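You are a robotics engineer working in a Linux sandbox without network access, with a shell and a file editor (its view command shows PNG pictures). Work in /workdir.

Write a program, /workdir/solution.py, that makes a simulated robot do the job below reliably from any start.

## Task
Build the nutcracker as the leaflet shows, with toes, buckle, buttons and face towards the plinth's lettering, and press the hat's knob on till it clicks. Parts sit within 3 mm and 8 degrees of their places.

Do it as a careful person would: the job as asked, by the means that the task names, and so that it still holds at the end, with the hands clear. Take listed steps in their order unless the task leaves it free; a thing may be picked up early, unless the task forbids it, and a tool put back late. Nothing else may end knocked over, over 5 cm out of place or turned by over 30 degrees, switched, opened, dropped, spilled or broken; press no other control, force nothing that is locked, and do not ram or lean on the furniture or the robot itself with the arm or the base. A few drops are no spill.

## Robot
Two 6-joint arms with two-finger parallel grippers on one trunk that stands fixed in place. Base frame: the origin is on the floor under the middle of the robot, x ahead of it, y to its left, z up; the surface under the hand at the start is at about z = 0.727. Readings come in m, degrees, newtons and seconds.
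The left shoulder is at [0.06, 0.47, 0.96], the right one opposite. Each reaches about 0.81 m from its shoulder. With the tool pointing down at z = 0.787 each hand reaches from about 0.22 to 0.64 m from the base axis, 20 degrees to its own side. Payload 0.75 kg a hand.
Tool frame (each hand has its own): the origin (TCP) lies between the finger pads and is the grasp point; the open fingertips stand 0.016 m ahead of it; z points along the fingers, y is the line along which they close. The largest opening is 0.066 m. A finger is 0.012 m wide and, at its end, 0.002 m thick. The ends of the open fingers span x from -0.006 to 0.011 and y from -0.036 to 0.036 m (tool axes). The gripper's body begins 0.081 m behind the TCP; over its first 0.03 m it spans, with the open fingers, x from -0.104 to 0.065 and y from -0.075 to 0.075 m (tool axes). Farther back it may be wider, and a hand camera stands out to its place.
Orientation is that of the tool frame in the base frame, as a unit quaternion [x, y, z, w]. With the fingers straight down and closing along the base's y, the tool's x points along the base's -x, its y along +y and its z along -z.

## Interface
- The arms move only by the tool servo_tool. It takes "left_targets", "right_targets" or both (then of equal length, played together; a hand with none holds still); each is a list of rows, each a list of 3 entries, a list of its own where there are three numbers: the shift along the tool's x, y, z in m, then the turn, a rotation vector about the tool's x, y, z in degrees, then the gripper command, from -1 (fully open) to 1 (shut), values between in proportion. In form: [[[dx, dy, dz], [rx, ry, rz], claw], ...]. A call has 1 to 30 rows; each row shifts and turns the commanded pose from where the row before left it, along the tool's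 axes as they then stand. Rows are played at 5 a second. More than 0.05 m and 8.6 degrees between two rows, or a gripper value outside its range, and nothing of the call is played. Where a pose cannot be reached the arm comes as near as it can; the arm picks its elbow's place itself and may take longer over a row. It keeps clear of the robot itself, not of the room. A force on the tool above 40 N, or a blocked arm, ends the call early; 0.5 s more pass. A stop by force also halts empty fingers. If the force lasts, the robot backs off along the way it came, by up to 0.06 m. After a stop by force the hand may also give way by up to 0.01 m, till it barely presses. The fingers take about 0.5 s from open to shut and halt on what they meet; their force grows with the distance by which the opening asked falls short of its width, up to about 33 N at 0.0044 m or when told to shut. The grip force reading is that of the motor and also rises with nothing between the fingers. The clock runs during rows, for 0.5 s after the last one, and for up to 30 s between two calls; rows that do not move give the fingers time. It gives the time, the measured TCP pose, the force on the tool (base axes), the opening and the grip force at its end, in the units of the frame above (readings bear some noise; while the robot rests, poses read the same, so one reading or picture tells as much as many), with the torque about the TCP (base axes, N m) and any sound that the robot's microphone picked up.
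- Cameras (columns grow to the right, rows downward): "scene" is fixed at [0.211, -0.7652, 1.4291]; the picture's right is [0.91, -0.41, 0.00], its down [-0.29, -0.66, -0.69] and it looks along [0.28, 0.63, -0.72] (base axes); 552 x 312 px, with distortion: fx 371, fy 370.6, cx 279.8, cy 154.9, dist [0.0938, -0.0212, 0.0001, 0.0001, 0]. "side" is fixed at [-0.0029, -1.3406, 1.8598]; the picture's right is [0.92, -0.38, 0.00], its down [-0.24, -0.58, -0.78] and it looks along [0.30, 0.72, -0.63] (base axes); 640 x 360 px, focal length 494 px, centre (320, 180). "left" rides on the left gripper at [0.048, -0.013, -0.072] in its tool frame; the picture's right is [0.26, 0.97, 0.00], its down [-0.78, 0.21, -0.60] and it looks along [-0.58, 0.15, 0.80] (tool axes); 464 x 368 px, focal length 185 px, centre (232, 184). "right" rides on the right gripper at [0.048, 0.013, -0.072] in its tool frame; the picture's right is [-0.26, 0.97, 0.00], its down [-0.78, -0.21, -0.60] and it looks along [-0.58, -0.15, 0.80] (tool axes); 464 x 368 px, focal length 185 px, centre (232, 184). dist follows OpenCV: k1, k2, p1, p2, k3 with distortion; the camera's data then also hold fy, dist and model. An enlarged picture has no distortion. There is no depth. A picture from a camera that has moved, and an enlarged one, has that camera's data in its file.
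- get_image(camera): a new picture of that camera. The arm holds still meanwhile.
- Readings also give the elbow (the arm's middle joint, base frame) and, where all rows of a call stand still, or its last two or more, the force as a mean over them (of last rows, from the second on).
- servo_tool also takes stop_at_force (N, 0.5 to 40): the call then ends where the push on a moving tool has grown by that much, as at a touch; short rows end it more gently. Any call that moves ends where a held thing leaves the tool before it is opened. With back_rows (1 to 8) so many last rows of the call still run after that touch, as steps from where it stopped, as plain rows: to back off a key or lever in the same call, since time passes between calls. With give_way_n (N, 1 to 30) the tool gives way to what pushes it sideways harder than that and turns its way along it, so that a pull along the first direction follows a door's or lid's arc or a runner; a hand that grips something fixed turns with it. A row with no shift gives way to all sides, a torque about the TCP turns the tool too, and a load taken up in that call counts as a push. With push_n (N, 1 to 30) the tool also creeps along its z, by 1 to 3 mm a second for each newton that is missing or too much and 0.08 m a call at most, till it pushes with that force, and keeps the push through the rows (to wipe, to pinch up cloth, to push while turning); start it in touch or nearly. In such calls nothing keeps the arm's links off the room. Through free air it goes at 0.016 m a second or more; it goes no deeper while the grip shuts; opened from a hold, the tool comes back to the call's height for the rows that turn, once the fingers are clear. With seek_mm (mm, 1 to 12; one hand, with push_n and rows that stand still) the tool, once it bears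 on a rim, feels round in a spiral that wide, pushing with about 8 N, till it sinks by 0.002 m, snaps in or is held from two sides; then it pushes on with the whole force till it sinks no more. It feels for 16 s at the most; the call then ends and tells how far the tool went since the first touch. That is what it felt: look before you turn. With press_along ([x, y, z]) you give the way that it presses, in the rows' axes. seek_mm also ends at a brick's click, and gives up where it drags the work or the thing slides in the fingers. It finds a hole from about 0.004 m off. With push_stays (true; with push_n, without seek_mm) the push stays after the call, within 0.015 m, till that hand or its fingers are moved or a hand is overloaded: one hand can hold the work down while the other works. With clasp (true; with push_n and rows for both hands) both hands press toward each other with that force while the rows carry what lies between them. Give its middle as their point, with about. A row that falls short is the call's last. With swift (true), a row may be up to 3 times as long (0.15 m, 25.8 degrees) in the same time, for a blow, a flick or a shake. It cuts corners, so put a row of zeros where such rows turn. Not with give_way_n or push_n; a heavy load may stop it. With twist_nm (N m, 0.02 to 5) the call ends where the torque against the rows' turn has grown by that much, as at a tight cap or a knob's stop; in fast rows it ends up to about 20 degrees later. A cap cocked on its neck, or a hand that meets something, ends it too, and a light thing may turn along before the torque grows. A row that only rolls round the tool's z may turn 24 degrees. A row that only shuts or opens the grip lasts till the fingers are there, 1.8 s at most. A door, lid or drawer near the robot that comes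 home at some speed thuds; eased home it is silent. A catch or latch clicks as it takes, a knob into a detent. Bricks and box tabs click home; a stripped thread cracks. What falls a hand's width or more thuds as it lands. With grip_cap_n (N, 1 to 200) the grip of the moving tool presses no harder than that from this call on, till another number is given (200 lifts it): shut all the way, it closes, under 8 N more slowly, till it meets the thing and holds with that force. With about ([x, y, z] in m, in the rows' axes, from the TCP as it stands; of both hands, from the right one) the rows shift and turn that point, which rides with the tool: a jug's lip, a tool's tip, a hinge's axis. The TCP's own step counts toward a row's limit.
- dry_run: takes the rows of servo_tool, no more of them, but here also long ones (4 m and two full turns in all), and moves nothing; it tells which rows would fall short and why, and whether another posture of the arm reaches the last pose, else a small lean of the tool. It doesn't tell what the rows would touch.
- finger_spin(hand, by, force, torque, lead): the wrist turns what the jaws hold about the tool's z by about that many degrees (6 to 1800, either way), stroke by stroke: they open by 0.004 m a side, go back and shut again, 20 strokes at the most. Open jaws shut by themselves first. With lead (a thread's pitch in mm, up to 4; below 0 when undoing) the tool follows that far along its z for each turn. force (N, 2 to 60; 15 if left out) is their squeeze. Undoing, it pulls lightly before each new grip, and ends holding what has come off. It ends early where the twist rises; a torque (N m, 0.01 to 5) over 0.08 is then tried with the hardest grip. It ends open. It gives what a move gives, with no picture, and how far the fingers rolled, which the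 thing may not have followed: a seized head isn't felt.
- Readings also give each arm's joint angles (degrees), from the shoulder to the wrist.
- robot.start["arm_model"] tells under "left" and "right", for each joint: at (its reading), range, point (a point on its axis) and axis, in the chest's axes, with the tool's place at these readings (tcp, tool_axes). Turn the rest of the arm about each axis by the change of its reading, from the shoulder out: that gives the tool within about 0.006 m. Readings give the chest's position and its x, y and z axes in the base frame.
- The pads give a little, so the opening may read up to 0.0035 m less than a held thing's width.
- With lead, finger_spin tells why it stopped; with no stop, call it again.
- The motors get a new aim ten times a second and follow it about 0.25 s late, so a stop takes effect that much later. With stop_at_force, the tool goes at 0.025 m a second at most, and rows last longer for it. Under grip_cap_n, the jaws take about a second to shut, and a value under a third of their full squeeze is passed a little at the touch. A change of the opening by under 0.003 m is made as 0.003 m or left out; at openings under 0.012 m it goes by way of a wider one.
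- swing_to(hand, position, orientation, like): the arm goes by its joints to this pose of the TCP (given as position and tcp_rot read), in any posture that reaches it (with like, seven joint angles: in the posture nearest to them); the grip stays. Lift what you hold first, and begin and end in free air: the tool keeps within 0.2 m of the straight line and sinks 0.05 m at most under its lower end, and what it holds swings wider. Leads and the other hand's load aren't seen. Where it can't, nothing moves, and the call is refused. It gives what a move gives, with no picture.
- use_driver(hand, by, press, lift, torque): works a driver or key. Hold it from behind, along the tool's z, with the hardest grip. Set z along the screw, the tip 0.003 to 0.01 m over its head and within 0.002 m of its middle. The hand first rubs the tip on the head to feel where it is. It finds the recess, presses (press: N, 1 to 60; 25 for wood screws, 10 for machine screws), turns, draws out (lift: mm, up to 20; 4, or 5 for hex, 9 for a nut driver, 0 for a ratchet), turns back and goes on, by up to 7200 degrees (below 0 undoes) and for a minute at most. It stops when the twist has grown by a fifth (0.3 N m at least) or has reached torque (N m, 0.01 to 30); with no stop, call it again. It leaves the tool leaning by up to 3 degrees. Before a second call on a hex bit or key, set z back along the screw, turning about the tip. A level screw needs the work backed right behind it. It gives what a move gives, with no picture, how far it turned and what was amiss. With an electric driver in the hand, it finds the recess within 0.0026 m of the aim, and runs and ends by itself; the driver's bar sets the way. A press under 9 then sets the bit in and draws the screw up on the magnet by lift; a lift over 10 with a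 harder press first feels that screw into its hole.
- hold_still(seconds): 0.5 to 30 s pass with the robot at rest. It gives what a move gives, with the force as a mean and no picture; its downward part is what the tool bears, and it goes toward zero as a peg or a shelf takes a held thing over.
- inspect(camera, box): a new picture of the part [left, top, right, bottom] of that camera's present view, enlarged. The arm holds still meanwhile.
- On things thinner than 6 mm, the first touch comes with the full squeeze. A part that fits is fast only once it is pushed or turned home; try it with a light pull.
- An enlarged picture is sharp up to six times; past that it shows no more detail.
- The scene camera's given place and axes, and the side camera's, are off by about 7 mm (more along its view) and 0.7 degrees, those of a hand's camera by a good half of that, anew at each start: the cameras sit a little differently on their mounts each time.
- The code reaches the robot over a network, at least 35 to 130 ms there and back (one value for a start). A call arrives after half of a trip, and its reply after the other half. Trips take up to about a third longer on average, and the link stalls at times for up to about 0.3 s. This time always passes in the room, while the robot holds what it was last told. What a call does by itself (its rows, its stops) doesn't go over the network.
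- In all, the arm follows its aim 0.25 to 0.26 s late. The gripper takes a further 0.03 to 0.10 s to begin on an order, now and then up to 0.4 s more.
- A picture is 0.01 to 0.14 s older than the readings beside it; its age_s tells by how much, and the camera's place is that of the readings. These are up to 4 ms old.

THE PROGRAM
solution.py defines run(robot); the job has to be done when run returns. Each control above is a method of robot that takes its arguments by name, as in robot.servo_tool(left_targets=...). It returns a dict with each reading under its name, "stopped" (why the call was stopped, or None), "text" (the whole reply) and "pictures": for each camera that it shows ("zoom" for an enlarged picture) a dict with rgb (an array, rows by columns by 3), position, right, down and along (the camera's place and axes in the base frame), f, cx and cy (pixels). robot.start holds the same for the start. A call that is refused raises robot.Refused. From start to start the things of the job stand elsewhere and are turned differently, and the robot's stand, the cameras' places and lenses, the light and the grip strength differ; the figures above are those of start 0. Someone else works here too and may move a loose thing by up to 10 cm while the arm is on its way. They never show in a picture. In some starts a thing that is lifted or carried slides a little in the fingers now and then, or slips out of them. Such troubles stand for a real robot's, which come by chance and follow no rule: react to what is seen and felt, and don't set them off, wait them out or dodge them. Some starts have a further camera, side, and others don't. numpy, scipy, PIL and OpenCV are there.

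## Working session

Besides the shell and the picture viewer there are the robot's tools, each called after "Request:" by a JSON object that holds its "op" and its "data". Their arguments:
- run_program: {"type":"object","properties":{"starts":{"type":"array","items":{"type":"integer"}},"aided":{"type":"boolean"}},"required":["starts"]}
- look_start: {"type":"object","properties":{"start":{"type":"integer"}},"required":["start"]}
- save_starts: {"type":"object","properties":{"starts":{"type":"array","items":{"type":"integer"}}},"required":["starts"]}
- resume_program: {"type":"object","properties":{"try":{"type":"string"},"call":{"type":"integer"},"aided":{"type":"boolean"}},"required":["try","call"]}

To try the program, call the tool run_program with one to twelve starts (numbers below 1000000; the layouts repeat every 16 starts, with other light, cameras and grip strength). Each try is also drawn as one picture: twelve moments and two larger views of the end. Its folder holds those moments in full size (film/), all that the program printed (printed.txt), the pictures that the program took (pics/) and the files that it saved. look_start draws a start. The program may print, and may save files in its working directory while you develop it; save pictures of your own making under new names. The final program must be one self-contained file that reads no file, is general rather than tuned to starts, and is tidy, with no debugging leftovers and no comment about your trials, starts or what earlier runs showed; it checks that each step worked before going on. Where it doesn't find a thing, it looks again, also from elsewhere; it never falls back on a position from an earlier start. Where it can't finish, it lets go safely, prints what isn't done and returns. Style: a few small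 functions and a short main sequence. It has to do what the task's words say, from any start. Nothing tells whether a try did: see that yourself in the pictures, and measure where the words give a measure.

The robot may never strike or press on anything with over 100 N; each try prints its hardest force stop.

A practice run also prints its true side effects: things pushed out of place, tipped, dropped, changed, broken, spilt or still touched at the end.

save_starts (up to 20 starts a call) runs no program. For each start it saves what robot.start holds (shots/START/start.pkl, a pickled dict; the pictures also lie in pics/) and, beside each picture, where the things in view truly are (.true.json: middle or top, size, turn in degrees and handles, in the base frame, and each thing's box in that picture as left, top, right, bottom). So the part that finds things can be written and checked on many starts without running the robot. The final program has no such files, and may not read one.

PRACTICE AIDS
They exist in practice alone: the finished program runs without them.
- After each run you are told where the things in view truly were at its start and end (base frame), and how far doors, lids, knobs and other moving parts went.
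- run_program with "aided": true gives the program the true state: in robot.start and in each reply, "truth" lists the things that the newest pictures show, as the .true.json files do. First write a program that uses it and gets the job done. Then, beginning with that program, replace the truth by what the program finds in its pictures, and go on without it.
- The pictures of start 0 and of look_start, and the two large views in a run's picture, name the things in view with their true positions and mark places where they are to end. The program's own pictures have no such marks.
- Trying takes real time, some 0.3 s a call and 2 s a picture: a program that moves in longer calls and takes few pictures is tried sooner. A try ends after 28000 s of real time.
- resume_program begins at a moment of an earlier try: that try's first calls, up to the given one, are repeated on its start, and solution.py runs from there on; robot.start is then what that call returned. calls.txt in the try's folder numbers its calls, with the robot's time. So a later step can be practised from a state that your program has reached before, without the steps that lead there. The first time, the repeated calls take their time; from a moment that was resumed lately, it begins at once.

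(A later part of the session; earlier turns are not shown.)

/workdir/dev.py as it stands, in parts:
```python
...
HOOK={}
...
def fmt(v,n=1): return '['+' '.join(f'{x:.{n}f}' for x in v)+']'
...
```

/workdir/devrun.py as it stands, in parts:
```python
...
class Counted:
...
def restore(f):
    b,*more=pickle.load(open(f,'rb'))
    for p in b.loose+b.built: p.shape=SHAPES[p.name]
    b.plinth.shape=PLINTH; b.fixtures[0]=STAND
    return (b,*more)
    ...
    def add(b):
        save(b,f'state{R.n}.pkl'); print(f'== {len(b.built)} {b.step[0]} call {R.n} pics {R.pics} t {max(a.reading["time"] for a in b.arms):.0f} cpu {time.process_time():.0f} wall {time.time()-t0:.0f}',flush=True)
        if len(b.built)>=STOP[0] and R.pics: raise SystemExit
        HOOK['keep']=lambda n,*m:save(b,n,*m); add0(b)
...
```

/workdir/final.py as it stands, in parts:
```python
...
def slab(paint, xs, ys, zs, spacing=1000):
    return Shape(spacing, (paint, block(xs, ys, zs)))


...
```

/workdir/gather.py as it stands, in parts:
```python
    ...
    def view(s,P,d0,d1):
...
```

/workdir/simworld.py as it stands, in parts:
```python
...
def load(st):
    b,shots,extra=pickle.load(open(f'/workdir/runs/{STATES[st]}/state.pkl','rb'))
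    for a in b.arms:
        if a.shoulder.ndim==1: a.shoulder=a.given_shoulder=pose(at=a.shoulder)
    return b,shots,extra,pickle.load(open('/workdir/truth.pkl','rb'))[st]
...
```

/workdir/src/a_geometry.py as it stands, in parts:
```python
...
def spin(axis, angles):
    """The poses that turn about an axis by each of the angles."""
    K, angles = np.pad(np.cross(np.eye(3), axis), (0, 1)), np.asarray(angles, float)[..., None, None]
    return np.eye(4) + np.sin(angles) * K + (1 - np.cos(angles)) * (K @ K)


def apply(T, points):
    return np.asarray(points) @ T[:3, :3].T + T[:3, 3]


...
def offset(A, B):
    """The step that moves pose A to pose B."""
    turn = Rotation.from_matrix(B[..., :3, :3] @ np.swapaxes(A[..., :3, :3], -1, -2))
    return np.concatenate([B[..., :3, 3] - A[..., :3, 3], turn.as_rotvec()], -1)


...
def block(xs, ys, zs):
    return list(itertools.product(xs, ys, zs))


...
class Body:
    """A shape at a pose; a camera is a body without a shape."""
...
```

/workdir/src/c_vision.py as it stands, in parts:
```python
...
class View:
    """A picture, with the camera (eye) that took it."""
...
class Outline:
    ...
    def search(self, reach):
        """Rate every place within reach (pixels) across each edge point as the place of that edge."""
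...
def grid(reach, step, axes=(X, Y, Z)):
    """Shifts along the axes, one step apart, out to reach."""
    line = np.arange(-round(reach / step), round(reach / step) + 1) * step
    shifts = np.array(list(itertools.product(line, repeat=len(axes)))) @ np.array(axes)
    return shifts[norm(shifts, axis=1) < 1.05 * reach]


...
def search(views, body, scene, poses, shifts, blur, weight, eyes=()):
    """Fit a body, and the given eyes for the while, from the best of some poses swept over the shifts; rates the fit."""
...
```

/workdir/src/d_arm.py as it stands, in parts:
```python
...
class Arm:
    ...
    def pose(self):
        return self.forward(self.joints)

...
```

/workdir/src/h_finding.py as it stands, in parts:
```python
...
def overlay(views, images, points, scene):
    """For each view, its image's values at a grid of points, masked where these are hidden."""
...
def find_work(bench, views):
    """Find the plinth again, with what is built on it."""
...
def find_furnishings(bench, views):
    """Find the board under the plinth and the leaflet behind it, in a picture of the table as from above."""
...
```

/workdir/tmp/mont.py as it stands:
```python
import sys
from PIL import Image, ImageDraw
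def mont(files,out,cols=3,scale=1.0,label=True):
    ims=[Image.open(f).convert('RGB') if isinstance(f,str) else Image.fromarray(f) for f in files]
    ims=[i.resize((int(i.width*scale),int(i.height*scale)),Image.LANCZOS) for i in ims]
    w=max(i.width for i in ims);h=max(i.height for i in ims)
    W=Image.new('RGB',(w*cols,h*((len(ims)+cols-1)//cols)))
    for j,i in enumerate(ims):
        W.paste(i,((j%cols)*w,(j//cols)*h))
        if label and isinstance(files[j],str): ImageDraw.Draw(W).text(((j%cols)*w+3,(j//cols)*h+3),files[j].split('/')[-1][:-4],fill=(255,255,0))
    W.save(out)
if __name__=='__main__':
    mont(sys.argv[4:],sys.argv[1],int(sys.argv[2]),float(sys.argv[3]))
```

```bash
cd /workdir && cat src/i_*.py src/j_*.py; cat tmp/l1.py; cat devrun.py; cat build.py
```

```text
# ---------------------------------------------------------------- taking and putting down

def see_resting(bench, arm, part, reach):
    """Measure where a part rests before the fingers."""
    views = [bench.shoot(arm).close_up(part.corners)]
    before = part.pose  #DEV
    seen = search(views, part, bench.scene(), [part.pose], grid(reach, MM, (X, Y)), 1.5 * MM, spread(10, 10, 0.5, 1, 1, 5))
    trace('observe', 'resting', views, bench.scene(), [part], [before], [seen])  #DEV
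    if seen < STILL_THERE:
        raise Trouble(f'the {part.name} is no longer in its place')


def track(bench, arm, part, views):
    """Measure a part that may have slid and turned between the fingers; rates the fit."""
    tool = arm.pose
    axes = np.kron(np.eye(2), tool[:3, :3])
    poses = list(tool @ spin(Y, np.array([0, -15, 15]) * DEG) @ inv(tool) @ part.pose)
    poses += list(part.pose @ spin(Z, np.array([-35, -15, 15, 35]) * DEG)) * (part.name in ('boot', 'skirt', 'chest'))
    for step in (MM, 2.5 * MM):
        seen = search(views, part, bench.scene(), poses, grid(12 * step, step, tool[:3, [0, 2]].T), step,
                      axes @ spread(3, 1, 3, 8, 8, 8) @ axes.T, [view.eye for view in views[1:]])
        if seen > SEEN:
            break
    part.pose = part.pose @ likely_turns(views, part, bench.scene())[0]
    arm.in_hand = inv(tool) @ part.pose
    return seen


def clasp(arm, part, grasp):
    """Shut the fingers on a part, which centres it between them."""
    arm.held, arm.in_hand, arm.taken_at = part, inv(arm.pose) @ part.pose, (arm.pose, part.corners[:, 2].min())
    arm.in_hand[1, 3] -= (arm.in_hand @ grasp)[1, 3]
    arm.grip(arm.opening)
    trace('grip', arm.opening - GAP, arm.read('grip_width'), arm.read('grasp_force'))  #DEV


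def unclasp(arm):
    arm.held = None
    arm.grip(arm.read('grip_width') + 1.7 * GAP)


def lift_clear(bench, arm):
    """Raise the held part till it is clear of everything, pegs included."""
    start, balls = arm.pose, carried(arm.held.pose, arm.held.shape.balls)
    height = next((h for h in np.arange(0, 0.13, 0.01) if clearance(balls + [0, 0, h, 0], bench.scene(arm.held)) > 15 * MM), 0)
    arm.slide(raised(start, height + 10 * MM), 10 * MM)


def back_off(arm):
    arm.slide(arm.pose @ pose(at=-BACK * Z))


def take(bench, arm, part, grasp, width):
    arm.opening = min(width + GAP, OPEN)
    bench.travel(bench.other(arm), PARK)
    bench.travel(arm, arm.inverse(part.pose @ grasp @ pose(at=-BACK * Z)))
    see_resting(bench, arm, part, 12 * MM)
    tool = part.pose @ grasp
    arm.slide(tool @ pose(at=-0.8 * BACK * Z))
    arm.slide(tool, 10 * MM)
    see_resting(bench, arm, part, 4 * MM)
    arm.settle(pose(tool[:3, :3], (part.pose @ grasp)[:3, 3]), MM)
    clasp(arm, part, grasp)
    arm.slide(drawn_out(part.name, part.pose) @ arm.pose, 6 * MM)
    lift_clear(bench, arm)


def can_hold(bench, arm, places):
    """Whether the arm can hold its part at each of the poses, with room for the hand."""
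    joints = arm.inverse(places @ inv(arm.in_hand))
    hand = arm.balls(joints, arm.opening)[..., :-len(arm.held.shape.balls), :]
    return (slack(joints, 5 * DEG) > -2 * DEG) & (clearance(hand, bench.scene(arm.held)) > -MM)


def put_down(bench, arm, *wanted):
    """Set the held part down as its grip allows: in the wanted pose, in a free place, or where it was taken."""
    part, places = arm.held, np.array([*wanted, *bench.stands(arm.held)])
    views = [bench.shoot(arm).close_up(part.corners)]
    before = part.pose  #DEV
    seen = track(bench, arm, part, views)
    trace('observe', 'held', views, bench.scene(), [part], [before], [seen])  #DEV
    suited = places[can_hold(bench, arm, places) & can_hold(bench, arm, raised(places, LIFT))]
    tool, ground = (suited[0] @ inv(arm.in_hand), bench.board.pose[2, 3]) if len(suited) else arm.taken_at
    tool = raised(tool, ground - apply(tool @ arm.in_hand, part.shape.corners)[:, 2].min())
    bench.travel(arm, arm.inverse(raised(tool, LIFT)))
    arm.slide(raised(tool, 4 * MM), 10 * MM)
    arm.move(arm.inverse(raised(tool, -2 * MM)), learning=0)
    unclasp(arm)
    back_off(arm)


# ---------------------------------------------------------------- fitting a part

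def sight(bench, arm, part, base):
    """Measure a part and what it goes on together, with both cameras; the rest of the work shifts with the latter."""
    shots, before, steady = [bench.shoot(arm), bench.shoot(bench.other(arm))], base.pose, spread(2, 2, 0.7, 0.3, 0.3, 2)
    of_part, of_base = ([shot.close_up(body.corners) for shot in shots] for body in (part, base))
    was = [part.pose, base.pose]  #DEV
    seen = [search(of_base, base, bench.scene(), [before], grid(12 * MM, MM, (X, Y)), 1.5 * MM, steady, shots[1:]),
            track(bench, arm, part, of_part)]
    priors = {part: (part.pose, spread(2, 3)), base: (base.pose, steady), shots[1]: (shots[1].pose, spread(1, 0.2))}
    fit(of_part + of_base, [part, base], bench.scene(), priors, 1.5 * MM)
    trace('observe', 'sight', of_part + of_base, bench.scene(), [part, base], was, seen[::-1])  #DEV
    found, base.pose = base.pose, before
    if min(seen) < STILL_THERE:
        raise Trouble(f'the {part.name} or the {base.name} is not where it should be')
    bench.shift_work(moved(before, offset(before, found) * [1, 1, 1, 0, 0, base is bench.plinth]) @ inv(before))
    base.pose, arm.in_hand = found, inv(arm.pose) @ part.pose


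def over(arm, place, height):
    """The tool pose that holds the part at a height over a place."""
    return place @ pose(at=height * Z) @ inv(arm.in_hand)


def height_over(arm, place):
    return (inv(place) @ arm.held.pose)[2, 3]


def approach(bench, arm, place, heights):
    """Bring the held part to each of the heights over a place, if it lies in the fingers so that it can go there."""
    turn = norm(offset(arm.held.pose, place)[3:])
    if turn > 35 * DEG or not can_hold(bench, arm, np.array([place, raised(place, heights[-1])])).all():
        raise Trouble(f'the {arm.held.name} has shifted too far in the fingers')
    for height in heights:
        arm.slide(over(arm, place, height), 7 * MM)
        trace('step', 'near', arm, place)  #DEV


def push_home(arm, place):
    """Ease the held part down to its place, stirring it where it sticks."""
    stalls = 0
    while (height := height_over(arm, place)) > 0.5 * MM and stalls < 3:
        arm.move(arm.inverse(over(arm, place, max(height - 6 * MM, -2 * MM))), learning=0)
        trace('step', 'down', arm, place)  #DEV
        if height_over(arm, place) < 1.8 * MM:
            break
        if height_over(arm, place) > height - 2 * MM:
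            arm.press(over(arm, place, height_over(arm, place)), 2 + stalls, (1 + stalls) * MM)
            trace('step', 'stir', arm, place)  #DEV
        stalls = stalls + 1 if height_over(arm, place) > height - MM else 0


def press_on(arm):
    """Press the held part down ever harder till it clicks, keeping the figure from leaning."""
    start, aside = arm.pose, np.zeros(3)
    for force in range(2, 28, 2):
        if arm.heard_click:
            break
        arm.press(start, force, aside=aside)
        aside += 0.7 * offset(arm.pose, start)[:3] * [1, 1, 0]
        trace('press', force, fmt(offset(start, arm.pose)[:3] * 1000), fmt(arm.read('wrist_force')))  #DEV


def thread(bench, arm, base, seat, entry):
    """Bring the held part over its seat, under the other arm's camera, and slide it down."""
    part = arm.held
    bench.travel(arm, arm.inverse(over(arm, base.pose @ seat, entry + HOVER)))
    points = np.vstack([part.corners, apply(base.pose @ seat, part.shape.corners)])
    ahead = [over(arm, base.pose @ seat, height) @ pose(at=-back * Z) for height, back in ((entry / 2, 0), (0, 0), (0, BACK))]
    bench.face(bench.other(arm), [part, base], points, [bench.shoot(arm).frame], ahead=ahead)
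    sight(bench, arm, part, base)
    for _ in range(5):
        approach(bench, arm, base.pose @ seat, (entry + 14 * MM, entry + 9 * MM))
        sight(bench, arm, part, base)
        approach(bench, arm, base.pose @ seat, (entry + 5 * MM, entry + 2 * MM))
        push_home(arm, base.pose @ seat)
        if height_over(arm, base.pose @ seat) < entry - 4 * MM:
            return
        arm.slide(over(arm, base.pose @ seat, entry + HOVER))
    raise Trouble(f'the {part.name} does not go onto the {base.name}')


def mount(bench, arm, base, seat, entry):
    """Fit the held part and let go of it."""
    thread(bench, arm, base, seat, entry)
    if arm.held.name == 'knob':
        press_on(arm)
    arm.relax()
    unclasp(arm)
    back_off(arm)


def sits(bench, arm, part):
    """Whether a part, which that arm's camera faces, is in the place that the leaflet's next step shows."""
    _, base, seat, _ = bench.step
    if norm(offset(base.pose @ seat, part.pose)[:3]) > 10 * MM:
        return False
    bench.face(bench.other(arm), [part, base], part.corners, [bench.shoot(arm).frame])
    sight(bench, arm, part, base)
    miss = inv(base.pose @ seat) @ part.pose
    turn = norm(offset(pose(), miss)[3:]) if part.name in KEYED else norm(miss[:3, 2] - Z)
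    trace('SITS', part.name, fmt([*miss[:3, 3] * 1000, turn / DEG]))  #DEV
    if part.name == 'knob':
        return any(arm.heard_click for arm in bench.arms)
    return norm(miss[:3, 3]) < 2.2 * MM and turn < 4.5 * DEG


# ---------------------------------------------------------------- the job

def set_aside(bench, part):
    """Bring a part to a free place on the board."""
    examine(bench, part)
    arm, grasp, width, place, _ = bench.plan(part)
    take(bench, arm, part, grasp, width)
    put_down(bench, arm, place)


def add_part(bench):
    """Do the leaflet's next step, if need be by way of places on the board where the part is gripped anew."""
    kind, base, seat, entry = bench.step
    parts = [part for part in bench.loose if part.name == kind]
    if not parts:
        raise Trouble(f'no {kind} is to be seen')
    part = min(parts, key=lambda part: norm(part.middle - bench.plinth.middle))
    for _ in range(7):
        if sits(bench, examine(bench, part), part):
            break
        arm, grasp, width, place, last = bench.plan(part, base.pose @ seat, entry)
        take(bench, arm, part, grasp, width)
        if last:
            mount(bench, arm, base, inv(base.pose) @ place, entry)
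        else:
            put_down(bench, arm, place)
        if kind not in KEYED and sits(bench, arm, part):
            break
    else:
        raise Trouble(f'the {kind} keeps ending up badly')
    bench.loose.remove(part)
    bench.built.append(part)


def clear_hands(bench):
    """Put down whatever is held and take both hands away."""
    for arm in sorted(bench.arms, key=lambda arm: arm.held is not None):
        if arm.held:
            lift_clear(bench, arm)
            put_down(bench, arm)
        elif clearance(arm.balls(arm.joints, arm.opening), bench.scene()) < 15 * MM:
            back_off(arm)
        bench.travel(arm, PARK)


def build(bench):
    """Work through the leaflet; after any trouble, clear the hands and look over the table again."""
    survey(bench, calibrate(bench))
    troubles, lost = collections.Counter(), False
    while len(bench.built) < len(STEPS) and troubles[len(bench.built)] < 5:
        try:
            if lost:
                clear_hands(bench)
                survey(bench, bench.tour())
                lost = False
            elif not bench.built:  # a part that leans on the robot's stand could slide under it
                for part in [part for part in bench.loose if room(part.corners, [STAND]).min() < 8 * MM]:
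                    set_aside(bench, part)
            add_part(bench)
        except Trouble as trouble:
            print(f'Trouble: {trouble}.')
            troubles[len(bench.built)] += 1
            lost = True


def run(robot):
    bench = Bench(robot)
    for stage in (build, clear_hands, clear_hands):
        try:
            stage(bench)
        except (Trouble, robot.Refused) as trouble:
            print(f'Stopped: {trouble}.')
    left = [step[0] for step in STEPS[len(bench.built):]]
    print(f'Not fitted: {", ".join(left)}.' if left else 'The nutcracker is built and its knob has clicked.')
"""leaflet and board vs truth in all saved surveys"""
from devrun import *
pics=[]; HOOK['work']=lambda *a:0; F=[]; HOOK['furnishings']=lambda *a:F.append(a); yaw=lambda T:np.degrees(np.arctan2(T[1,0],T[0,0]))
for d in sorted(sum((glob.glob(f'runs/{a}*') for a in sys.argv[1:]),[])):
    TR=pickle.load(open(d+'/lag.pkl','rb'))[1]; t=next((t for _,_,T in TR for t in T or [] if 'leaflet' in t['name']),None); out=[]
    for f in glob.glob(d+'/survey*.pkl') if t else []:
        b,V=restore(f); find_work(b,V); find_furnishings(b,V); T=b.fixtures[1].pose; e=apply(inv(T),t['centre'])[:2]/MM-[0,90]; dy=yaw(T)-t['yaw']
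        out.append(f'{fmt(e,0)}{dy:+.0f}({F[-1][-1]*100:.0f})')
        if norm(e)>25 or abs(dy)>4: pics.append(np.uint8(F[-1][0].rgb))
    if t: print(d[-3:],fmt(apply(inv(b.board.pose),t['centre'])[:2]/MM,0),round(t['yaw']-yaw(b.board.pose)),*out,end='; ')
if pics: mont(pics,f'tmp/o{sys.argv[1]}.jpg',3,.8)
import sys; sys.path.insert(0,'/workdir')
import dev
from dev import *
TRUTH=[]
def verdict(things):
    P=[t for t in things if 'plinth' in t['name']][0]; T=pose(Z*P['yaw']*DEG,P['centre'])@pose(at=-.0625*Z); base={'plinth':pose()}; out=[]; ok=True
    for k,on,seat,e in STEPS:
        S=base[on]@pose(at=np.array(seat)*MM); base.setdefault(k,S); m=apply(T@S,SHAPES[k].middle)
        t=min([t for t in things if t['name'].endswith(k)],key=lambda t:norm(t['centre']-m),default=None)
        if t is None: out.append(k+'?'); continue
        d=norm(t['centre']-m)*1000; y=(t['yaw']-P['yaw']+180)%360-180 if k in KEYED else 0; ok&=d<3 and abs(y)<8 and t['tilt']<8
        out.append(f'{k[:2]}{d:.0f}'+f'/{y:+.0f}'*(k in KEYED)+f't{t["tilt"]}'*(t['tilt']>1))
    return ('OK ' if ok else 'FAIL ')+' '.join(out)
class Counted:
    def __init__(s,robot,n=0): s.robot,s.n,s.start,s.Refused,s.pics=robot,n,robot.start,robot.Refused,0
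    def servo_tool(s,**k): s.n+=1; return s.robot.servo_tool(**k)
    def swing_to(s,**k): s.n+=1; return s.robot.swing_to(**k)
    def inspect(s,**k): s.n+=1; s.pics+=1; r=s.robot.inspect(**k); TRUTH.append((NOBS[0]+1,s.n,r.get('truth'))); return r
def save(b,name,*more):
    r=b.arms[0].robot; R=[a.reading for a in b.arms]
    for a in b.arms: a.robot=None; a.reading={k:v for k,v in a.reading.items() if k!='pictures'}
    pickle.dump((b,*more),open(name,'wb'))
    for a,x in zip(b.arms,R): a.robot=r; a.reading=x
def restore(f):
    b,*more=pickle.load(open(f,'rb'))
    for p in b.loose+b.built: p.shape=SHAPES[p.name]
    b.plinth.shape=PLINTH; b.fixtures[0]=STAND
    return (b,*more)
def run(robot):
    out,sys.stdout=sys.stdout,open('log.txt','w')
    R=Counted(robot); t0=time.time(); add0,survey0=dev.add_part,dev.survey
    def add(b):
        save(b,f'state{R.n}.pkl'); print(f'== {len(b.built)} {b.step[0]} call {R.n} pics {R.pics} t {max(a.reading["time"] for a in b.arms):.0f} cpu {time.process_time():.0f} wall {time.time()-t0:.0f}',flush=True)
        if len(b.built)>=STOP[0] and R.pics: raise SystemExit
        HOOK['keep']=lambda n,*m:save(b,n,*m); add0(b)
    def sur(b,views):
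        save(b,f'survey{R.n}.pkl',views); NS.append(len(b.built))
        if len(NS)>6 or NS[1:].count(len(b.built))>2: raise SystemExit
        HOOK['keep']=lambda n,*m:save(b,n,*m); survey0(b,views)
    dev.add_part,dev.survey=add,sur; STOP=[99]; NS=[]
    if robot.start['time']>1:
        f,*stop=open('/workdir/resume.txt').read().split(); b=restore(f)[0]; R.n=int(f.split('state')[-1][:-4]); STOP=[int(x) for x in stop] or STOP
        for a in b.arms: a.robot=R
        dev.Bench,B0=(lambda r:(setattr(dev,'Bench',B0),b)[1]),dev.Bench; dev.calibrate=lambda b:None
        dev.survey=lambda b,v:v and sur(b,v)
        if len(STOP)>1: dev.clear_hands=lambda b:sys.exit()
    try: dev.run(R)
    except SystemExit: pass
    except Exception:
        import traceback; traceback.print_exc(file=out); print('CRASH')
    pickle.dump((LAG,TRUTH),open('lag.pkl','wb'))
    if 'truth' in robot.start: print('VERDICT',verdict(sum((robot.get_image(camera=c)['truth'] for c in ('scene','left','right')),[])))
    print(f'== end call {R.n} pics {R.pics} cpu {time.process_time():.0f} wall {time.time()-t0:.0f} mem {__import__("resource").getrusage(0).ru_maxrss>>10}',flush=True); sys.stdout=out
"""build.py -> final.py (tidy concatenation of src/)"""
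import glob,re
s=''.join(open(f).read() for f in sorted(glob.glob('/workdir/src/[a-y]_*.py')))
s=''.join(l for l in s.splitlines(True) if not l.rstrip().endswith('#DEV'))
assert 'trace(' not in s
open('/workdir/final.py','w').write(s); compile(s,'final','exec'); print(len(s.splitlines()),'lines; longest',max(map(len,s.splitlines())))
```

```bash
cd /workdir && cat dev.py | head -80; ls runs | tail -40 | tr '\n' ' '; ls -t tmp/*.jpg | head; ls -t tmp/*.py | head -5
```

```text
import pickle,sys,glob,time,os
os.environ['OPENBLAS_NUM_THREADS']='1'
sys.path.insert(0,'/workdir/tmp')
from mont import mont
import kin
for f in sorted(glob.glob('/workdir/src/[a-y]_*.py')): exec(compile(open(f).read(),f,'exec'))
def draw(view,outlines=None,scale=1,bodies=None,scene=None):
    im=cv2.resize(view.rgb,None,fx=scale,fy=scale,interpolation=cv2.INTER_CUBIC)
    if outlines is None: outlines=outlines_of([view],bodies,scene or bodies,0.0005)
    for o in outlines:
        if o.view is view:
            px=view.project(apply(o.body.pose,o.points))[0]; w=o.match(1.0)[1]
            for p,k in zip(px,w):
                cv2.circle(im,tuple((((p+.5)*scale-.5)*16).astype(int).tolist()),10,(0,255,0) if k>0.3 else (255,0,255),-1,cv2.LINE_AA,4)
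    return im
def tpose(t):
    return pose(Z*t['yaw']*DEG,[*t['centre'][:2],t['foot_top_z'][0]])
from scipy.spatial import cKDTree
def psolve(outlines,priors,widths,makers,params,psig=3.0,free=None):
    """makers: {body: fn(params)->Shape}"""
    names=[k for k in params if free is None or k in free]
    cache={}
    def dshape(fn):
        if fn not in cache:
            class Spy(dict):
                used=set()
                def __getitem__(s,k): s.used.add(k); return dict.__getitem__(s,k)
            sp=Spy(params); sp.used=set(); S=fn(sp); d={}
            for k in names:
                if k in sp.used:
                    S2=fn({**params,k:params[k]+0.003}); dist,j=cKDTree(np.c_[S2.points,1e-3*(S2.left+S2.right)]).query(np.c_[S.points,1e-3*(S.left+S.right)])
                    d[k]=(S2.points[j]-S.points)/0.003*(dist<2e-5)[:,None]
            cache[fn]=d
        return cache[fn]
    slot={b:np.arange(6*i,6*i+6) for i,b in enumerate(priors)}; n0=6*len(slot); N=n0+len(names); tot=np.zeros(len(names))
    for width in widths:
        H=np.zeros((N,N));g=np.zeros(N)
        for b,(T,W) in priors.items(): H[np.ix_(slot[b],slot[b])]=W; g[slot[b]]=W@offset(b.pose,T)
        H[n0:,n0:]=np.eye(len(names))/psig**2; g[n0:]=-tot/psig**2
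        for o in outlines:
            px=max(0.8,width*o.scale); miss,w=o.match(px); sl=o.slopes(); slope=sl[0][:,:3]; J=[];I=[]
            for b,sg in zip((o.body,o.view.eye),sl):
                if b in slot: J.append(sg); I+=list(slot[b])
            if o.body in makers:
                for k,d in dshape(makers[o.body]).items(): J.append(((slope@o.body.pose[:3,:3])*d[o.index]).sum(1)[:,None]); I.append(n0+names.index(k))
            if not J: continue
            J=np.hstack(J); A=J.T*w/px**2; H[np.ix_(I,I)]+=A@J; g[I]+=A@miss
        st=np.linalg.solve(H,g); tot+=st[n0:]
        for b in priors: b.pose=moved(b.pose,st[slot[b]])
        for o in outlines:
            if o.body in makers:
                for k,d in dshape(makers[o.body]).items(): o.points=o.points+d[o.index]*st[n0+names.index(k)]
    for k,t in zip(names,tot): params[k]+=t
    S={fn:fn(params) for fn in set(makers.values())}
    for b,fn in makers.items(): b.shape=S[fn]
    return dict(zip(names,np.sqrt(np.diag(inv(H))[n0:])))
HOOK={}
def trace(what,*a):
    if what in HOOK: return HOOK[what](*a)
    print(what,*[round(float(x),3) if isinstance(x,(float,np.floating)) else x for x in a],flush=True)
def style(name,cost,arm,grasp,home): k,s=divmod(int(grasp[1]),102); return f'{name}:{"LR"[arm]}{"P"*k}{s//6*10 if s<96 else "END"}{"f"*(s//3%2)}{["","s","X"][s%3]}({cost:.1f})'
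HOOK['plan']=lambda *a:print('plan',style(*a),'home' if a[-1] else 'rest',flush=True)
NOBS=[0]
def fmt(v,n=1): return '['+' '.join(f'{x:.{n}f}' for x in v)+']'
LAST={}
def altof(b):
    if b not in LAST: return 0
    F=LAST[b]; par=max(f[0] for f in F)/2
    return max([(r-par)*e for r,e,T in F if norm(kin.diff(T,b.pose)[3:])>12]+[0])/max((r-par)*e for r,e,T in F)
def _observe(what,views,scene,bodies,before,seen):
    NOBS[0]+=1; outlines=outlines_of(views,bodies,scene,0.0005); alt=''
    if what=='examine': alt='alt '+fmt([altof(bodies[0])],2)
    print(f'obs{NOBS[0]}',what,*[f'{b.name}:{r:.2f} {fmt(kin.diff(T,b.pose))}' for T,b,r in zip(before,bodies,seen)],alt,flush=True)
    if 'keep' in HOOK: HOOK['keep'](f'obs{NOBS[0]:03d}.pkl',what,views,bodies,before)
    mont([draw(v,outlines) for v in views],f'obs{NOBS[0]:03d}.jpg',len(views),1)
HOOK['search']=lambda b,f:LAST.update({b:f}) if len(LAST)<3000 else 0
def _ring(f,s,d,v,px):
    if f>.3 and s.any():
        print(f'ring {f:.2f} {s.sum()} {np.minimum(np.abs(d[s]),.06).mean():.3f}'); q=px.mean((0,1)); k=90/np.ptp(px,axis=(0,1)).max()
        t=cv2.warpAffine(np.uint8(v.rgb),np.array([[k,0,70-k*q[0]],[0,k,70-k*q[1]]]),(140,140),flags=cv2.INTER_CUBIC)[...,::-1].copy(); cv2.putText(t,f'{f:.1f} {s.sum()} {np.minimum(np.abs(d[s]),.06).mean():.3f}',(2,12),0,.45,(0,0,255)); cv2.imwrite(f'ring{NOBS[0]:03d}_{len(LAG)}.png',t)
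020_start45 020_start46 020_start47 021_start4 022_start4 025_start4 026_start4 027_start18 029_start37 029_start56 030_start34 030_start37 030_start42 030_start45 030_start46 030_start47 031_start131 031_start133 031_start134 031_start136 031_start137 031_start141 031_start142 031_start143 032_start144 032_start145 032_start146 032_start148 032_start151 032_start154 032_start155 032_start156 033_start161 033_start165 033_start166 033_start168 033_start169 033_start173 033_start174 033_start175 tmp/o.jpg
tmp/o032.jpg
tmp/o031.jpg
tmp/o1.jpg
tmp/q.py
tmp/l1.py
tmp/e.py
tmp/c1.py
tmp/audit.py
```

View /workdir/tmp/o.jpg

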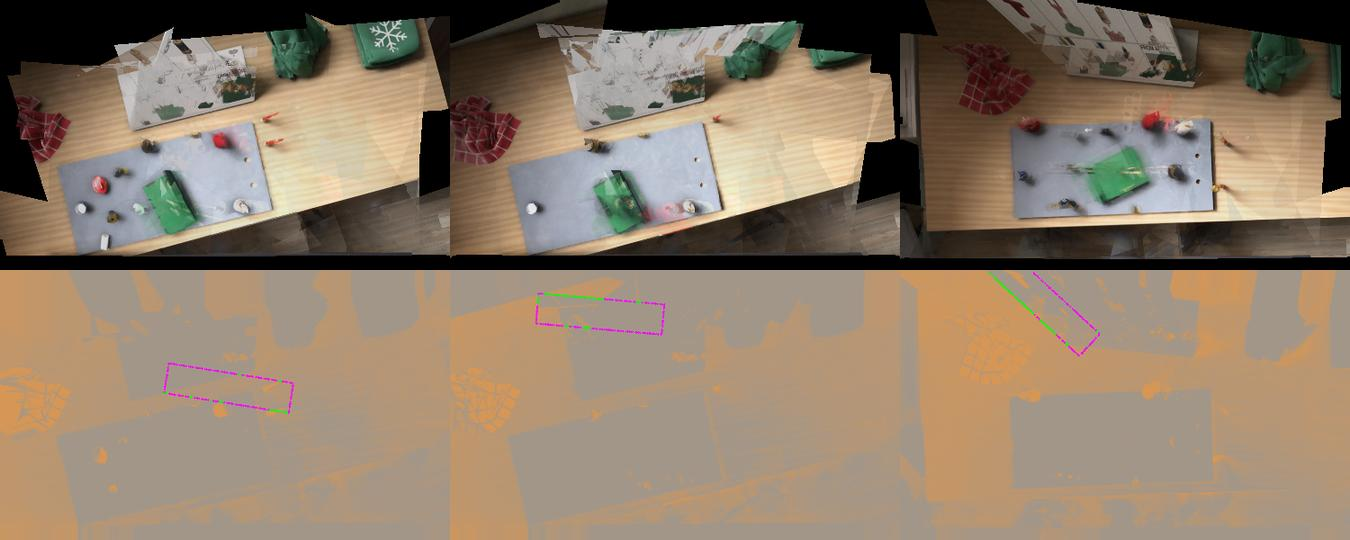

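```bash
cd /workdir && cat tmp/q.py; cat tmp/ed.py; cat tmp/dry.py | head -60
```

```text
from devrun import *
pics=[]; HOOK['work']=lambda *a:0; F=[]; HOOK['furnishings']=lambda *a:F.append(a); P2=[]
for f in sorted(glob.glob('runs/031_start136/survey*.pkl'))+glob.glob('runs/032_start155/survey*.pkl'):
    b,V=restore(f); find_work(b,V); find_furnishings(b,V)
    level = b.plinth.pose[2, 3] - 6 * MM
    points = np.array(block(range(1000, 100, -3), range(750, -750, -3), (level / MM,))).reshape(300, 500, 3) * MM
    pics.append(np.uint8(np.ma.median(overlay(V, [view.smooth for view in V], points, [STAND]), 0).filled(0))); P2.append(draw(F[-1][0].through(F[-1][0].eye),bodies=[F[-1][2]]).astype(np.uint8))
mont(pics+P2,'tmp/o.jpg',3,.9)
def ed(f,*pairs):
    import glob
    f=glob.glob(f'/workdir/src/{f}_*.py')[0] if len(f)==1 else '/workdir/'+f; s=open(f).read()
    for a,b in zip(pairs[::2],pairs[1::2]):
        if isinstance(a,tuple):
            i=s.index(a[0]); j=s.index(a[1],i) if a[1] else len(s); s=s[:i]+b+s[j:]
        else:
            assert s.count(a)==1,(s.count(a),a); s=s.replace(a,b)
    open(f,'w').write(s)
"""picture-free dry run: dry.py [-v] [-j jitter] starts"""
import dev
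from simworld import *
class Dry:
    class Refused(Exception): pass
    def __init__(s,b): s.b=b; s.t=0; s.n=0
    def reply(s,a,T,w=None):
        r=dict(a.reading); r.update({f'{a.side}_position':T[:3,3],f'{a.side}_tcp_rot':Rotation.from_matrix(T[:3,:3]).as_quat(),'stopped':None,'heard':'snap','time':s.t}); s.n+=1
        if w is not None: r[f'{a.side}_grip_width']=w
        return r
    def servo_tool(s,**k):
        (key,rows),=k.items(); a=s.b.arms[key[0]=='r']; T=pose(Rotation.from_quat(a.read('tcp_rot')).as_matrix(),a.read('position')); Q=[]
        for d,r,c in rows:
            assert norm(d)<.05 and norm(r)<8.6,(d,r); T=T@pose(np.array(r)*DEG,d); Q.append(a.motors(T))
        Q=np.array(Q); s.low=min(getattr(s,'low',9),slack(Q).min()); s.t+=len(rows)*.2+.6
        return s.reply(a,T,2*WAISTS[a.held.name][0][2]*MM if a.held else (1-c)/2*OPEN)
    def swing_to(s,hand,position,orientation,like): s.t+=.9; return s.reply(s.b.arms[hand[0]=='r'],pose(Rotation.from_quat(orientation).as_matrix(),position))
def stub():
    dev.search=lambda views,body,scene,poses,*a,**k:(setattr(body,'pose',poses[0]),.6)[1]; dev.fit=lambda *a:([],None); Shot.close_up=lambda s,*a:s.frame; dev.DRAG=np.zeros(6); dev.countersink=lambda b,v,l:hash(l.pose[:3,2].round(1).tobytes())%7; dev.face_merits=lambda *a:np.eye(360)[0]; dev.orient=lambda *a:.6
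    for h in 'votes ring observe step settle grip press SITS reading'.split(): HOOK[h]=lambda *a:0
    HOOK['plan']=lambda *a:print(style(*a)+('' if a[-1] else '>'),end=' ',flush=True) if VERB or a[1]>6 or not a[-1] else 0
def world(st,jit=0,seed=0):
    b,views,tr=cal(st); L,pl,bo=from_truth(tr); C=b.board.pose@inv(bo.pose); rng=np.random.default_rng(seed)
    for q in L:
        p=min([p for p in b.loose if p.name==q.name],key=lambda p:norm(p.middle-q.middle))
        if q.pose[2,2]>.99: p.pose=C@q.pose
    if jit:
        D=moved(b.plinth.pose,np.r_[rng.normal(0,.004,2),0,0,0,rng.normal(0,.01)])@inv(b.plinth.pose)
        for p in b.loose+[b.plinth,b.board]: p.pose=D@p.pose
        for p in b.loose:
            if p.name not in KEYED: p.pose=p.pose@spin(Z,rng.uniform(0,6.3))
    if jit>1:
        p=b.plinth if rng.random()<.5 else b.loose[rng.integers(12)]; T=p.pose
        for _ in range(300):
            p.pose=moved(T,np.r_[unit(rng.normal(0,1,2))*rng.uniform(.03,.1),0,0,0,rng.uniform(-.5,.5)])
            if clearance(carried(raised(p.pose,.015),p.shape.balls),b.scene(p)[2:])>.015 and (np.abs(apply(inv(b.board.pose),p.corners))[:,:2]<BOARD.half[:2]).all() and p.corners[:,2].min()>b.board.pose[2,3]-.004: print('moved',p.name,end=' '); break
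        else: p.pose=T
    R=Dry(b)
    for a in b.arms: a.robot=R; a.aim=a.joints-a.offsets; a.sag=a.drag=np.zeros(6); a.way=np.ones(6); a.held=None; a.heard_click=False
    return b,R
VERB='-v' in sys.argv
if __name__=='__main__':
    stub(); A=[a for a in sys.argv[1:] if a[0]!='-']; jit=sum(a=='-j' for a in sys.argv)
    for a in A:
        st,_,seed=a.partition(':'); print(a,f'L{int(st)%16}',end=': '); b,R=world(int(st),jit,int(seed or 0)); t0=time.time()
        try:
            while len(b.built)<12: add_part(b)
            clear_hands(b)
        except Trouble as e: print('TROUBLE',len(b.built),e,end=' ')
        print(f'| t{R.t:.0f} n{R.n} low{R.low/DEG:.0f} cpu{time.time()-t0:.0f}',flush=True)
```

```bash
cd /workdir && cat > tmp/l2.py <<'E'
"""cache mosaics for leaflet tests"""
from devrun import *
HOOK['work']=lambda *a:0; HOOK['furnishings']=lambda *a:0; out=[]
for d in sorted(sum((glob.glob(f'runs/{a}*') for a in sys.argv[1:]),[])):
    TR=pickle.load(open(d+'/lag.pkl','rb'))[1]; t=next((t for _,_,T in TR for t in T or [] if 'leaflet' in t['name']),None); tb=next((t for _,_,T in TR for t in T or [] if 'board' in t['name'] or 'mat' in t['name']),None)
    for f in glob.glob(d+'/survey*.pkl') if t else []:
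        b,V=restore(f); find_work(b,V); find_furnishings(b,V)
        level = b.plinth.pose[2, 3] - 6 * MM
        points = np.array(block(range(1000, 100, -3), range(750, -750, -3), (level / MM,))).reshape(300, 500, 3) * MM
        rgb=np.ma.median(overlay(V, [view.smooth for view in V], points, [STAND]), 0)
        out.append((d[-3:],np.uint8(rgb.filled(0)),rgb.mask[...,0],b.plinth.pose,b.board.pose,t,tb))
pickle.dump(out,open(f'tmp/mos{sys.argv[1]}.pkl','wb'))
E
(./py tmp/l2.py 031 033 & ./py tmp/l2.py 032 030; wait); ls -la tmp/mos*
```

```text
-rw-r--r-- 1 agent agent 19219091 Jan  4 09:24 tmp/mos031.pkl
-rw-r--r-- 1 agent agent 18618101 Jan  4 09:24 tmp/mos032.pkl
```

```bash
cd /workdir && cat > tmp/l3.py <<'E'
from devrun import *
D=pickle.load(open('tmp/mos031.pkl','rb'))+pickle.load(open('tmp/mos032.pkl','rb')); yaw=lambda T:np.degrees(np.arctan2(T[1,0],T[0,0]))
print(len(D),D[0][5],D[0][6])
seen=set(); P=[]
for n,rgb,mask,pl,bo,t,tb in D:
    if n in seen: continue
    seen.add(n); P.append(rgb)
    w=np.log((rgb[...,0]+10.)/(rgb[...,2]+10.)); pts=np.array(block(range(1000,100,-3),range(750,-750,-3),(0,))).reshape(300,500,3)*MM
    lb=apply(inv(bo),pts); ll=apply(inv(pose(Z*t['yaw']*DEG,t['centre'])),pts)
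    B=(abs(lb[...,0])<.31)&(abs(lb[...,1])<.14)&~mask; L=(abs(ll[...,0])<.2)&(abs(ll[...,1]+.05)<.03)&~mask; T=(abs(ll[...,0])<.25)&(abs(ll[...,1]+.115)<.015)&~mask
    print(n,*[fmt(np.percentile(w[m],[15,50,85])*100,0) for m in (B,L,T)],end='; ')
mont(P,'tmp/o.jpg',6,.55)
E
./py tmp/l3.py
```

```text
63 {'name': 'nutcracker leaflet', 'centre': [0.692, -0.044, 0.863], 'size': [0.42, 0.193, 0.265], 'yaw': -84.0, 'tilt': 0, 'foot_top_z': [0.73, 0.996]} {'name': 'grey project board', 'centre': [0.385, 0.052, 0.736], 'size': [0.66, 0.3, 0.012], 'yaw': -86.0, 'tilt': 0, 'foot_top_z': [0.73, 0.742]}
131 [-9 -6 0] [2 5 9] [46 51 58]; 133 [-16 -15 -13] [5 10 15] [39 43 47]; 134 [-4 -1 5] [13 17 21] [48 51 54]; 136 [-12 -11 -9] [-2 3 13] [31 35 39]; 137 [-2 5 11] [14 17 21] [60 63 66]; 141 [-10 -8 -4] [4 9 12] [42 44 47]; 142 [-9 -5 -2] [1 7 11] [46 48 51]; 143 [-1 2 5] [17 21 31] [54 57 60]; 161 [-5 1 4] [6 10 16] [53 56 59]; 165 [-8 -4 3] [1 7 10] [48 51 55]; 166 [3 6 9] [10 16 21] [59 61 64]; 168 [8 14 19] [14 21 34] [61 67 71]; 169 [-13 -10 -7] [-2 3 9] [37 40 43]; 173 [-1 6 10] [11 17 20] [58 61 65]; 174 [-8 -2 7] [18 24 28] [58 63 68]; 175 [0 3 5] [11 16 26] [53 58 60]; t34 [-9 -8 -2] [7 12 15] [42 44 47]; t37 [-8 -7 -5] [16 19 25] [45 51 57]; t42 [-4 0 6] [8 13 19] [38 56 58]; t45 [-13 -11 -9] [-2 1 4] [36 39 43]; t46 [-3 -1 7] [6 9 12] [49 52 55]; t47 [-11 -6 10] [1 8 14] [45 49 52]; 144 [0 2 4] [20 25 32] [56 59 62]; 145 [-2 4 8] [4 7 17] [35 53 56]; 146 [-2 -1 2] [6 9 28] [51 54 57]; 148 [-9 -1 2] [8 14 19] [42 52 57]; 151 [-4 0 4] [2 9 13] [54 58 61]; 154 [-13 -10 -5] [5 11 15] [38 44 48]; 155 [-12 -9 -5] [15 22 31] [42 48 53]; 156 [-11 -8 -4] [9 12 16] [41 45 48]; 
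```

View /workdir/tmp/o.jpg

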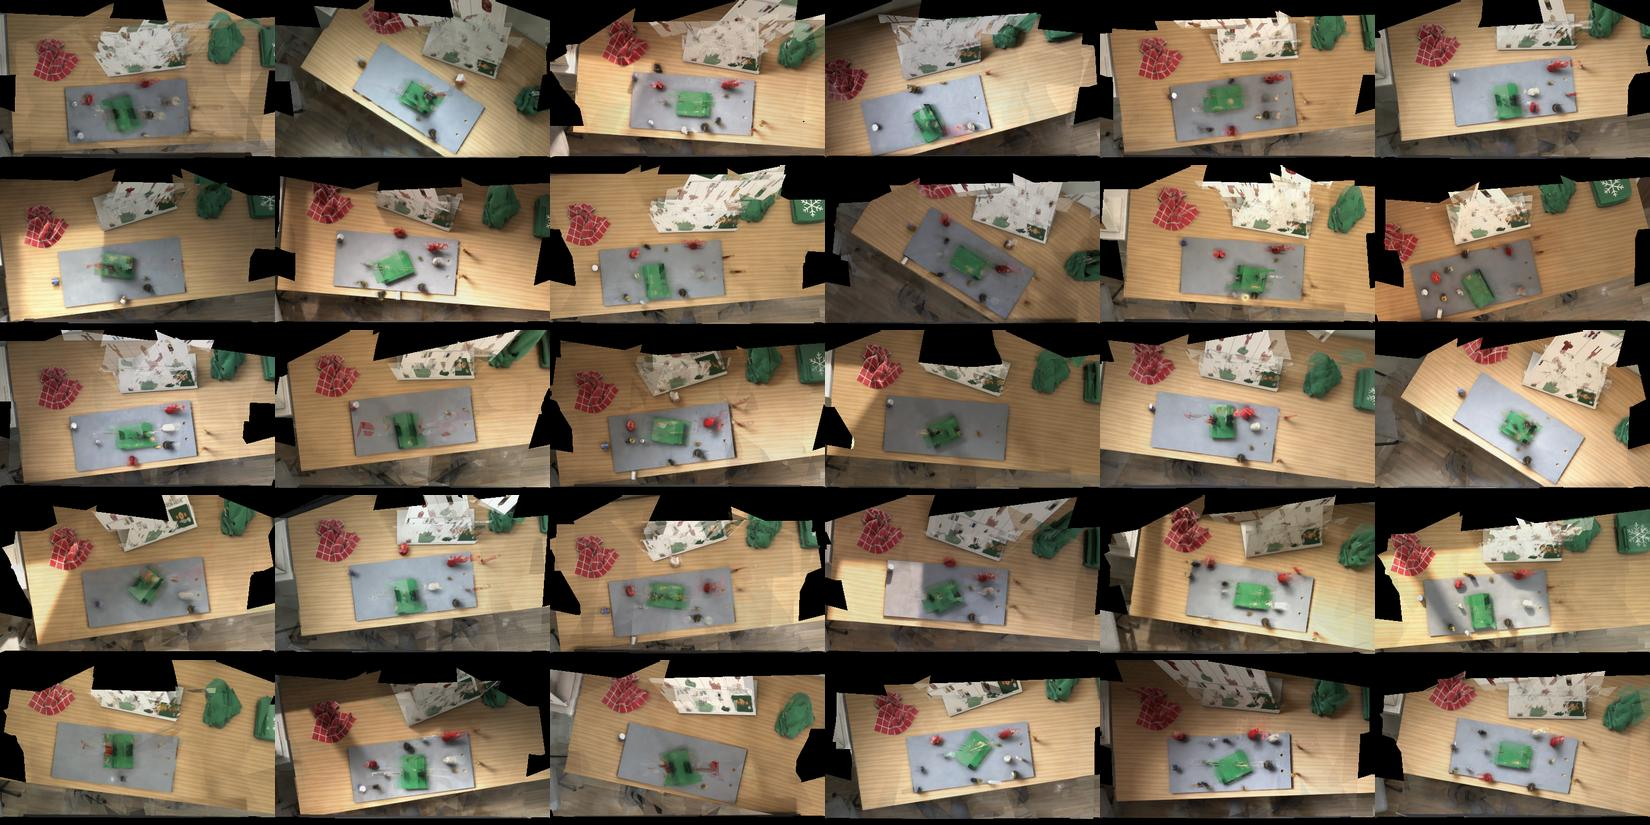

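```bash
cd /workdir && cat > tmp/l3.py <<'E'
from devrun import *
D=pickle.load(open('tmp/mos031.pkl','rb'))+pickle.load(open('tmp/mos032.pkl','rb')); yaw=lambda T:np.degrees(np.arctan2(T[1,0],T[0,0]))
lo,hi,depth=map(float,sys.argv[1:4]); R=[]
for n,rgb,mask,pl,bo,t,tb in D:
    level=pl[2,3]-6*MM
    rgb=rgb[tuple(ndimage.distance_transform_edt(mask, return_indices=True)[1])].astype(float)
    warmth = np.log((rgb[..., :1] + 10) / (rgb[..., 2:] + 10))
    warmth=np.interp(warmth-np.percentile(warmth[~mask],70),(lo,hi),(0,1))
    rgb=PAINTS['grey']+warmth*np.subtract(PAINTS['table'],PAINTS['grey'])
    above = View(dict(rgb=rgb, f=1 / MM, cx=250, cy=150), Body(None, pose(-np.c_[Y, X, Z], (0.55, 0, level + 3))))
    table=Body(TABLE,pose(at=pl[2,3]*Z))
    board, lip = Body(BOARD,None), Body(slab('grey', (-210, 210), (0, depth), (0, 10), 5), None)
    sb=search([above], board, [board, table], pose(at=pl[:3, 3]) @ spin(Z, np.arange(-180, 0, 4) * DEG), grid(0.18, 12 * MM, (X, Y)), 10 * MM, LEVEL)
    eb=norm(offset(board.pose,bo)[:2])/MM
    behind = [bo @ pose(Z * turn * DEG, (x, 0.3, -12 * MM)) for turn in range(-30, 31, 5) for x in (-0.22, 0, 0.22)]
    seen = search([above], lip, [lip, table], behind, grid(0.15, 12 * MM, (X, Y)), 10 * MM, LEVEL)
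    T=lip.pose; e=apply(inv(T),t['centre'])[:2]/MM-[0,90]; dy=yaw(T)-t['yaw']; R.append((eb,sb,*abs(e),abs(dy),seen))
    if norm(e)>20 or abs(dy)>3 or eb>12: print(n,f'board {eb:.0f} {sb:.2f}',fmt(e,0),f'{dy:.0f} {seen:.2f}')
R=np.array(R); print(sys.argv[1:],'min',fmt(R.min(0),2),'med',fmt(np.median(R,0),2),'max',fmt(R.max(0),2))
E
(./py tmp/l3.py -0.4 -0.05 100 & ./py tmp/l3.py -0.38 -0.15 100; wait)
```

```text
t37 board 2 0.57 [-293 -31] -20 0.10
['-0.4', '-0.05', '100'] min [0.30 0.51 0.13 2.88 0.01 0.10] med [2.24 0.64 6.68 9.76 0.22 0.44] max [8.00 0.75 293.17 31.16 19.91 0.50]
t37 board 1 0.76 [-306 -61] -24 0.09
t37 board 1 0.68 [-291 48] -11 0.07
t37 board 2 0.61 [-293 -31] -20 0.09
155 board 3 0.57 [34 -108] -22 0.15
['-0.38', '-0.15', '100'] min [0.44 0.57 0.27 3.08 0.00 0.07] med [2.15 0.68 6.89 9.26 0.26 0.44] max [7.04 0.78 305.88 108.43 23.68 0.50]
```

```bash
cd /workdir && sed -i 's/np.percentile(warmth\[~mask\],70)/np.percentile(warmth[~mask],float(sys.argv[4]))/' tmp/l3.py && (./py tmp/l3.py -0.4 -0.05 100 85 & ./py tmp/l3.py -0.35 0 100 75; wait)
```

```text
['-0.4', '-0.05', '100', '85'] min [0.64 0.47 0.19 2.58 0.01 0.42] med [2.57 0.57 6.97 10.23 0.23 0.45] max [8.59 0.71 12.23 16.94 0.98 0.50]
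['-0.35', '0', '100', '75'] min [0.66 0.45 0.19 2.25 0.00 0.41] med [2.65 0.56 7.09 10.46 0.26 0.45] max [8.74 0.69 12.28 17.09 1.02 0.50]
```

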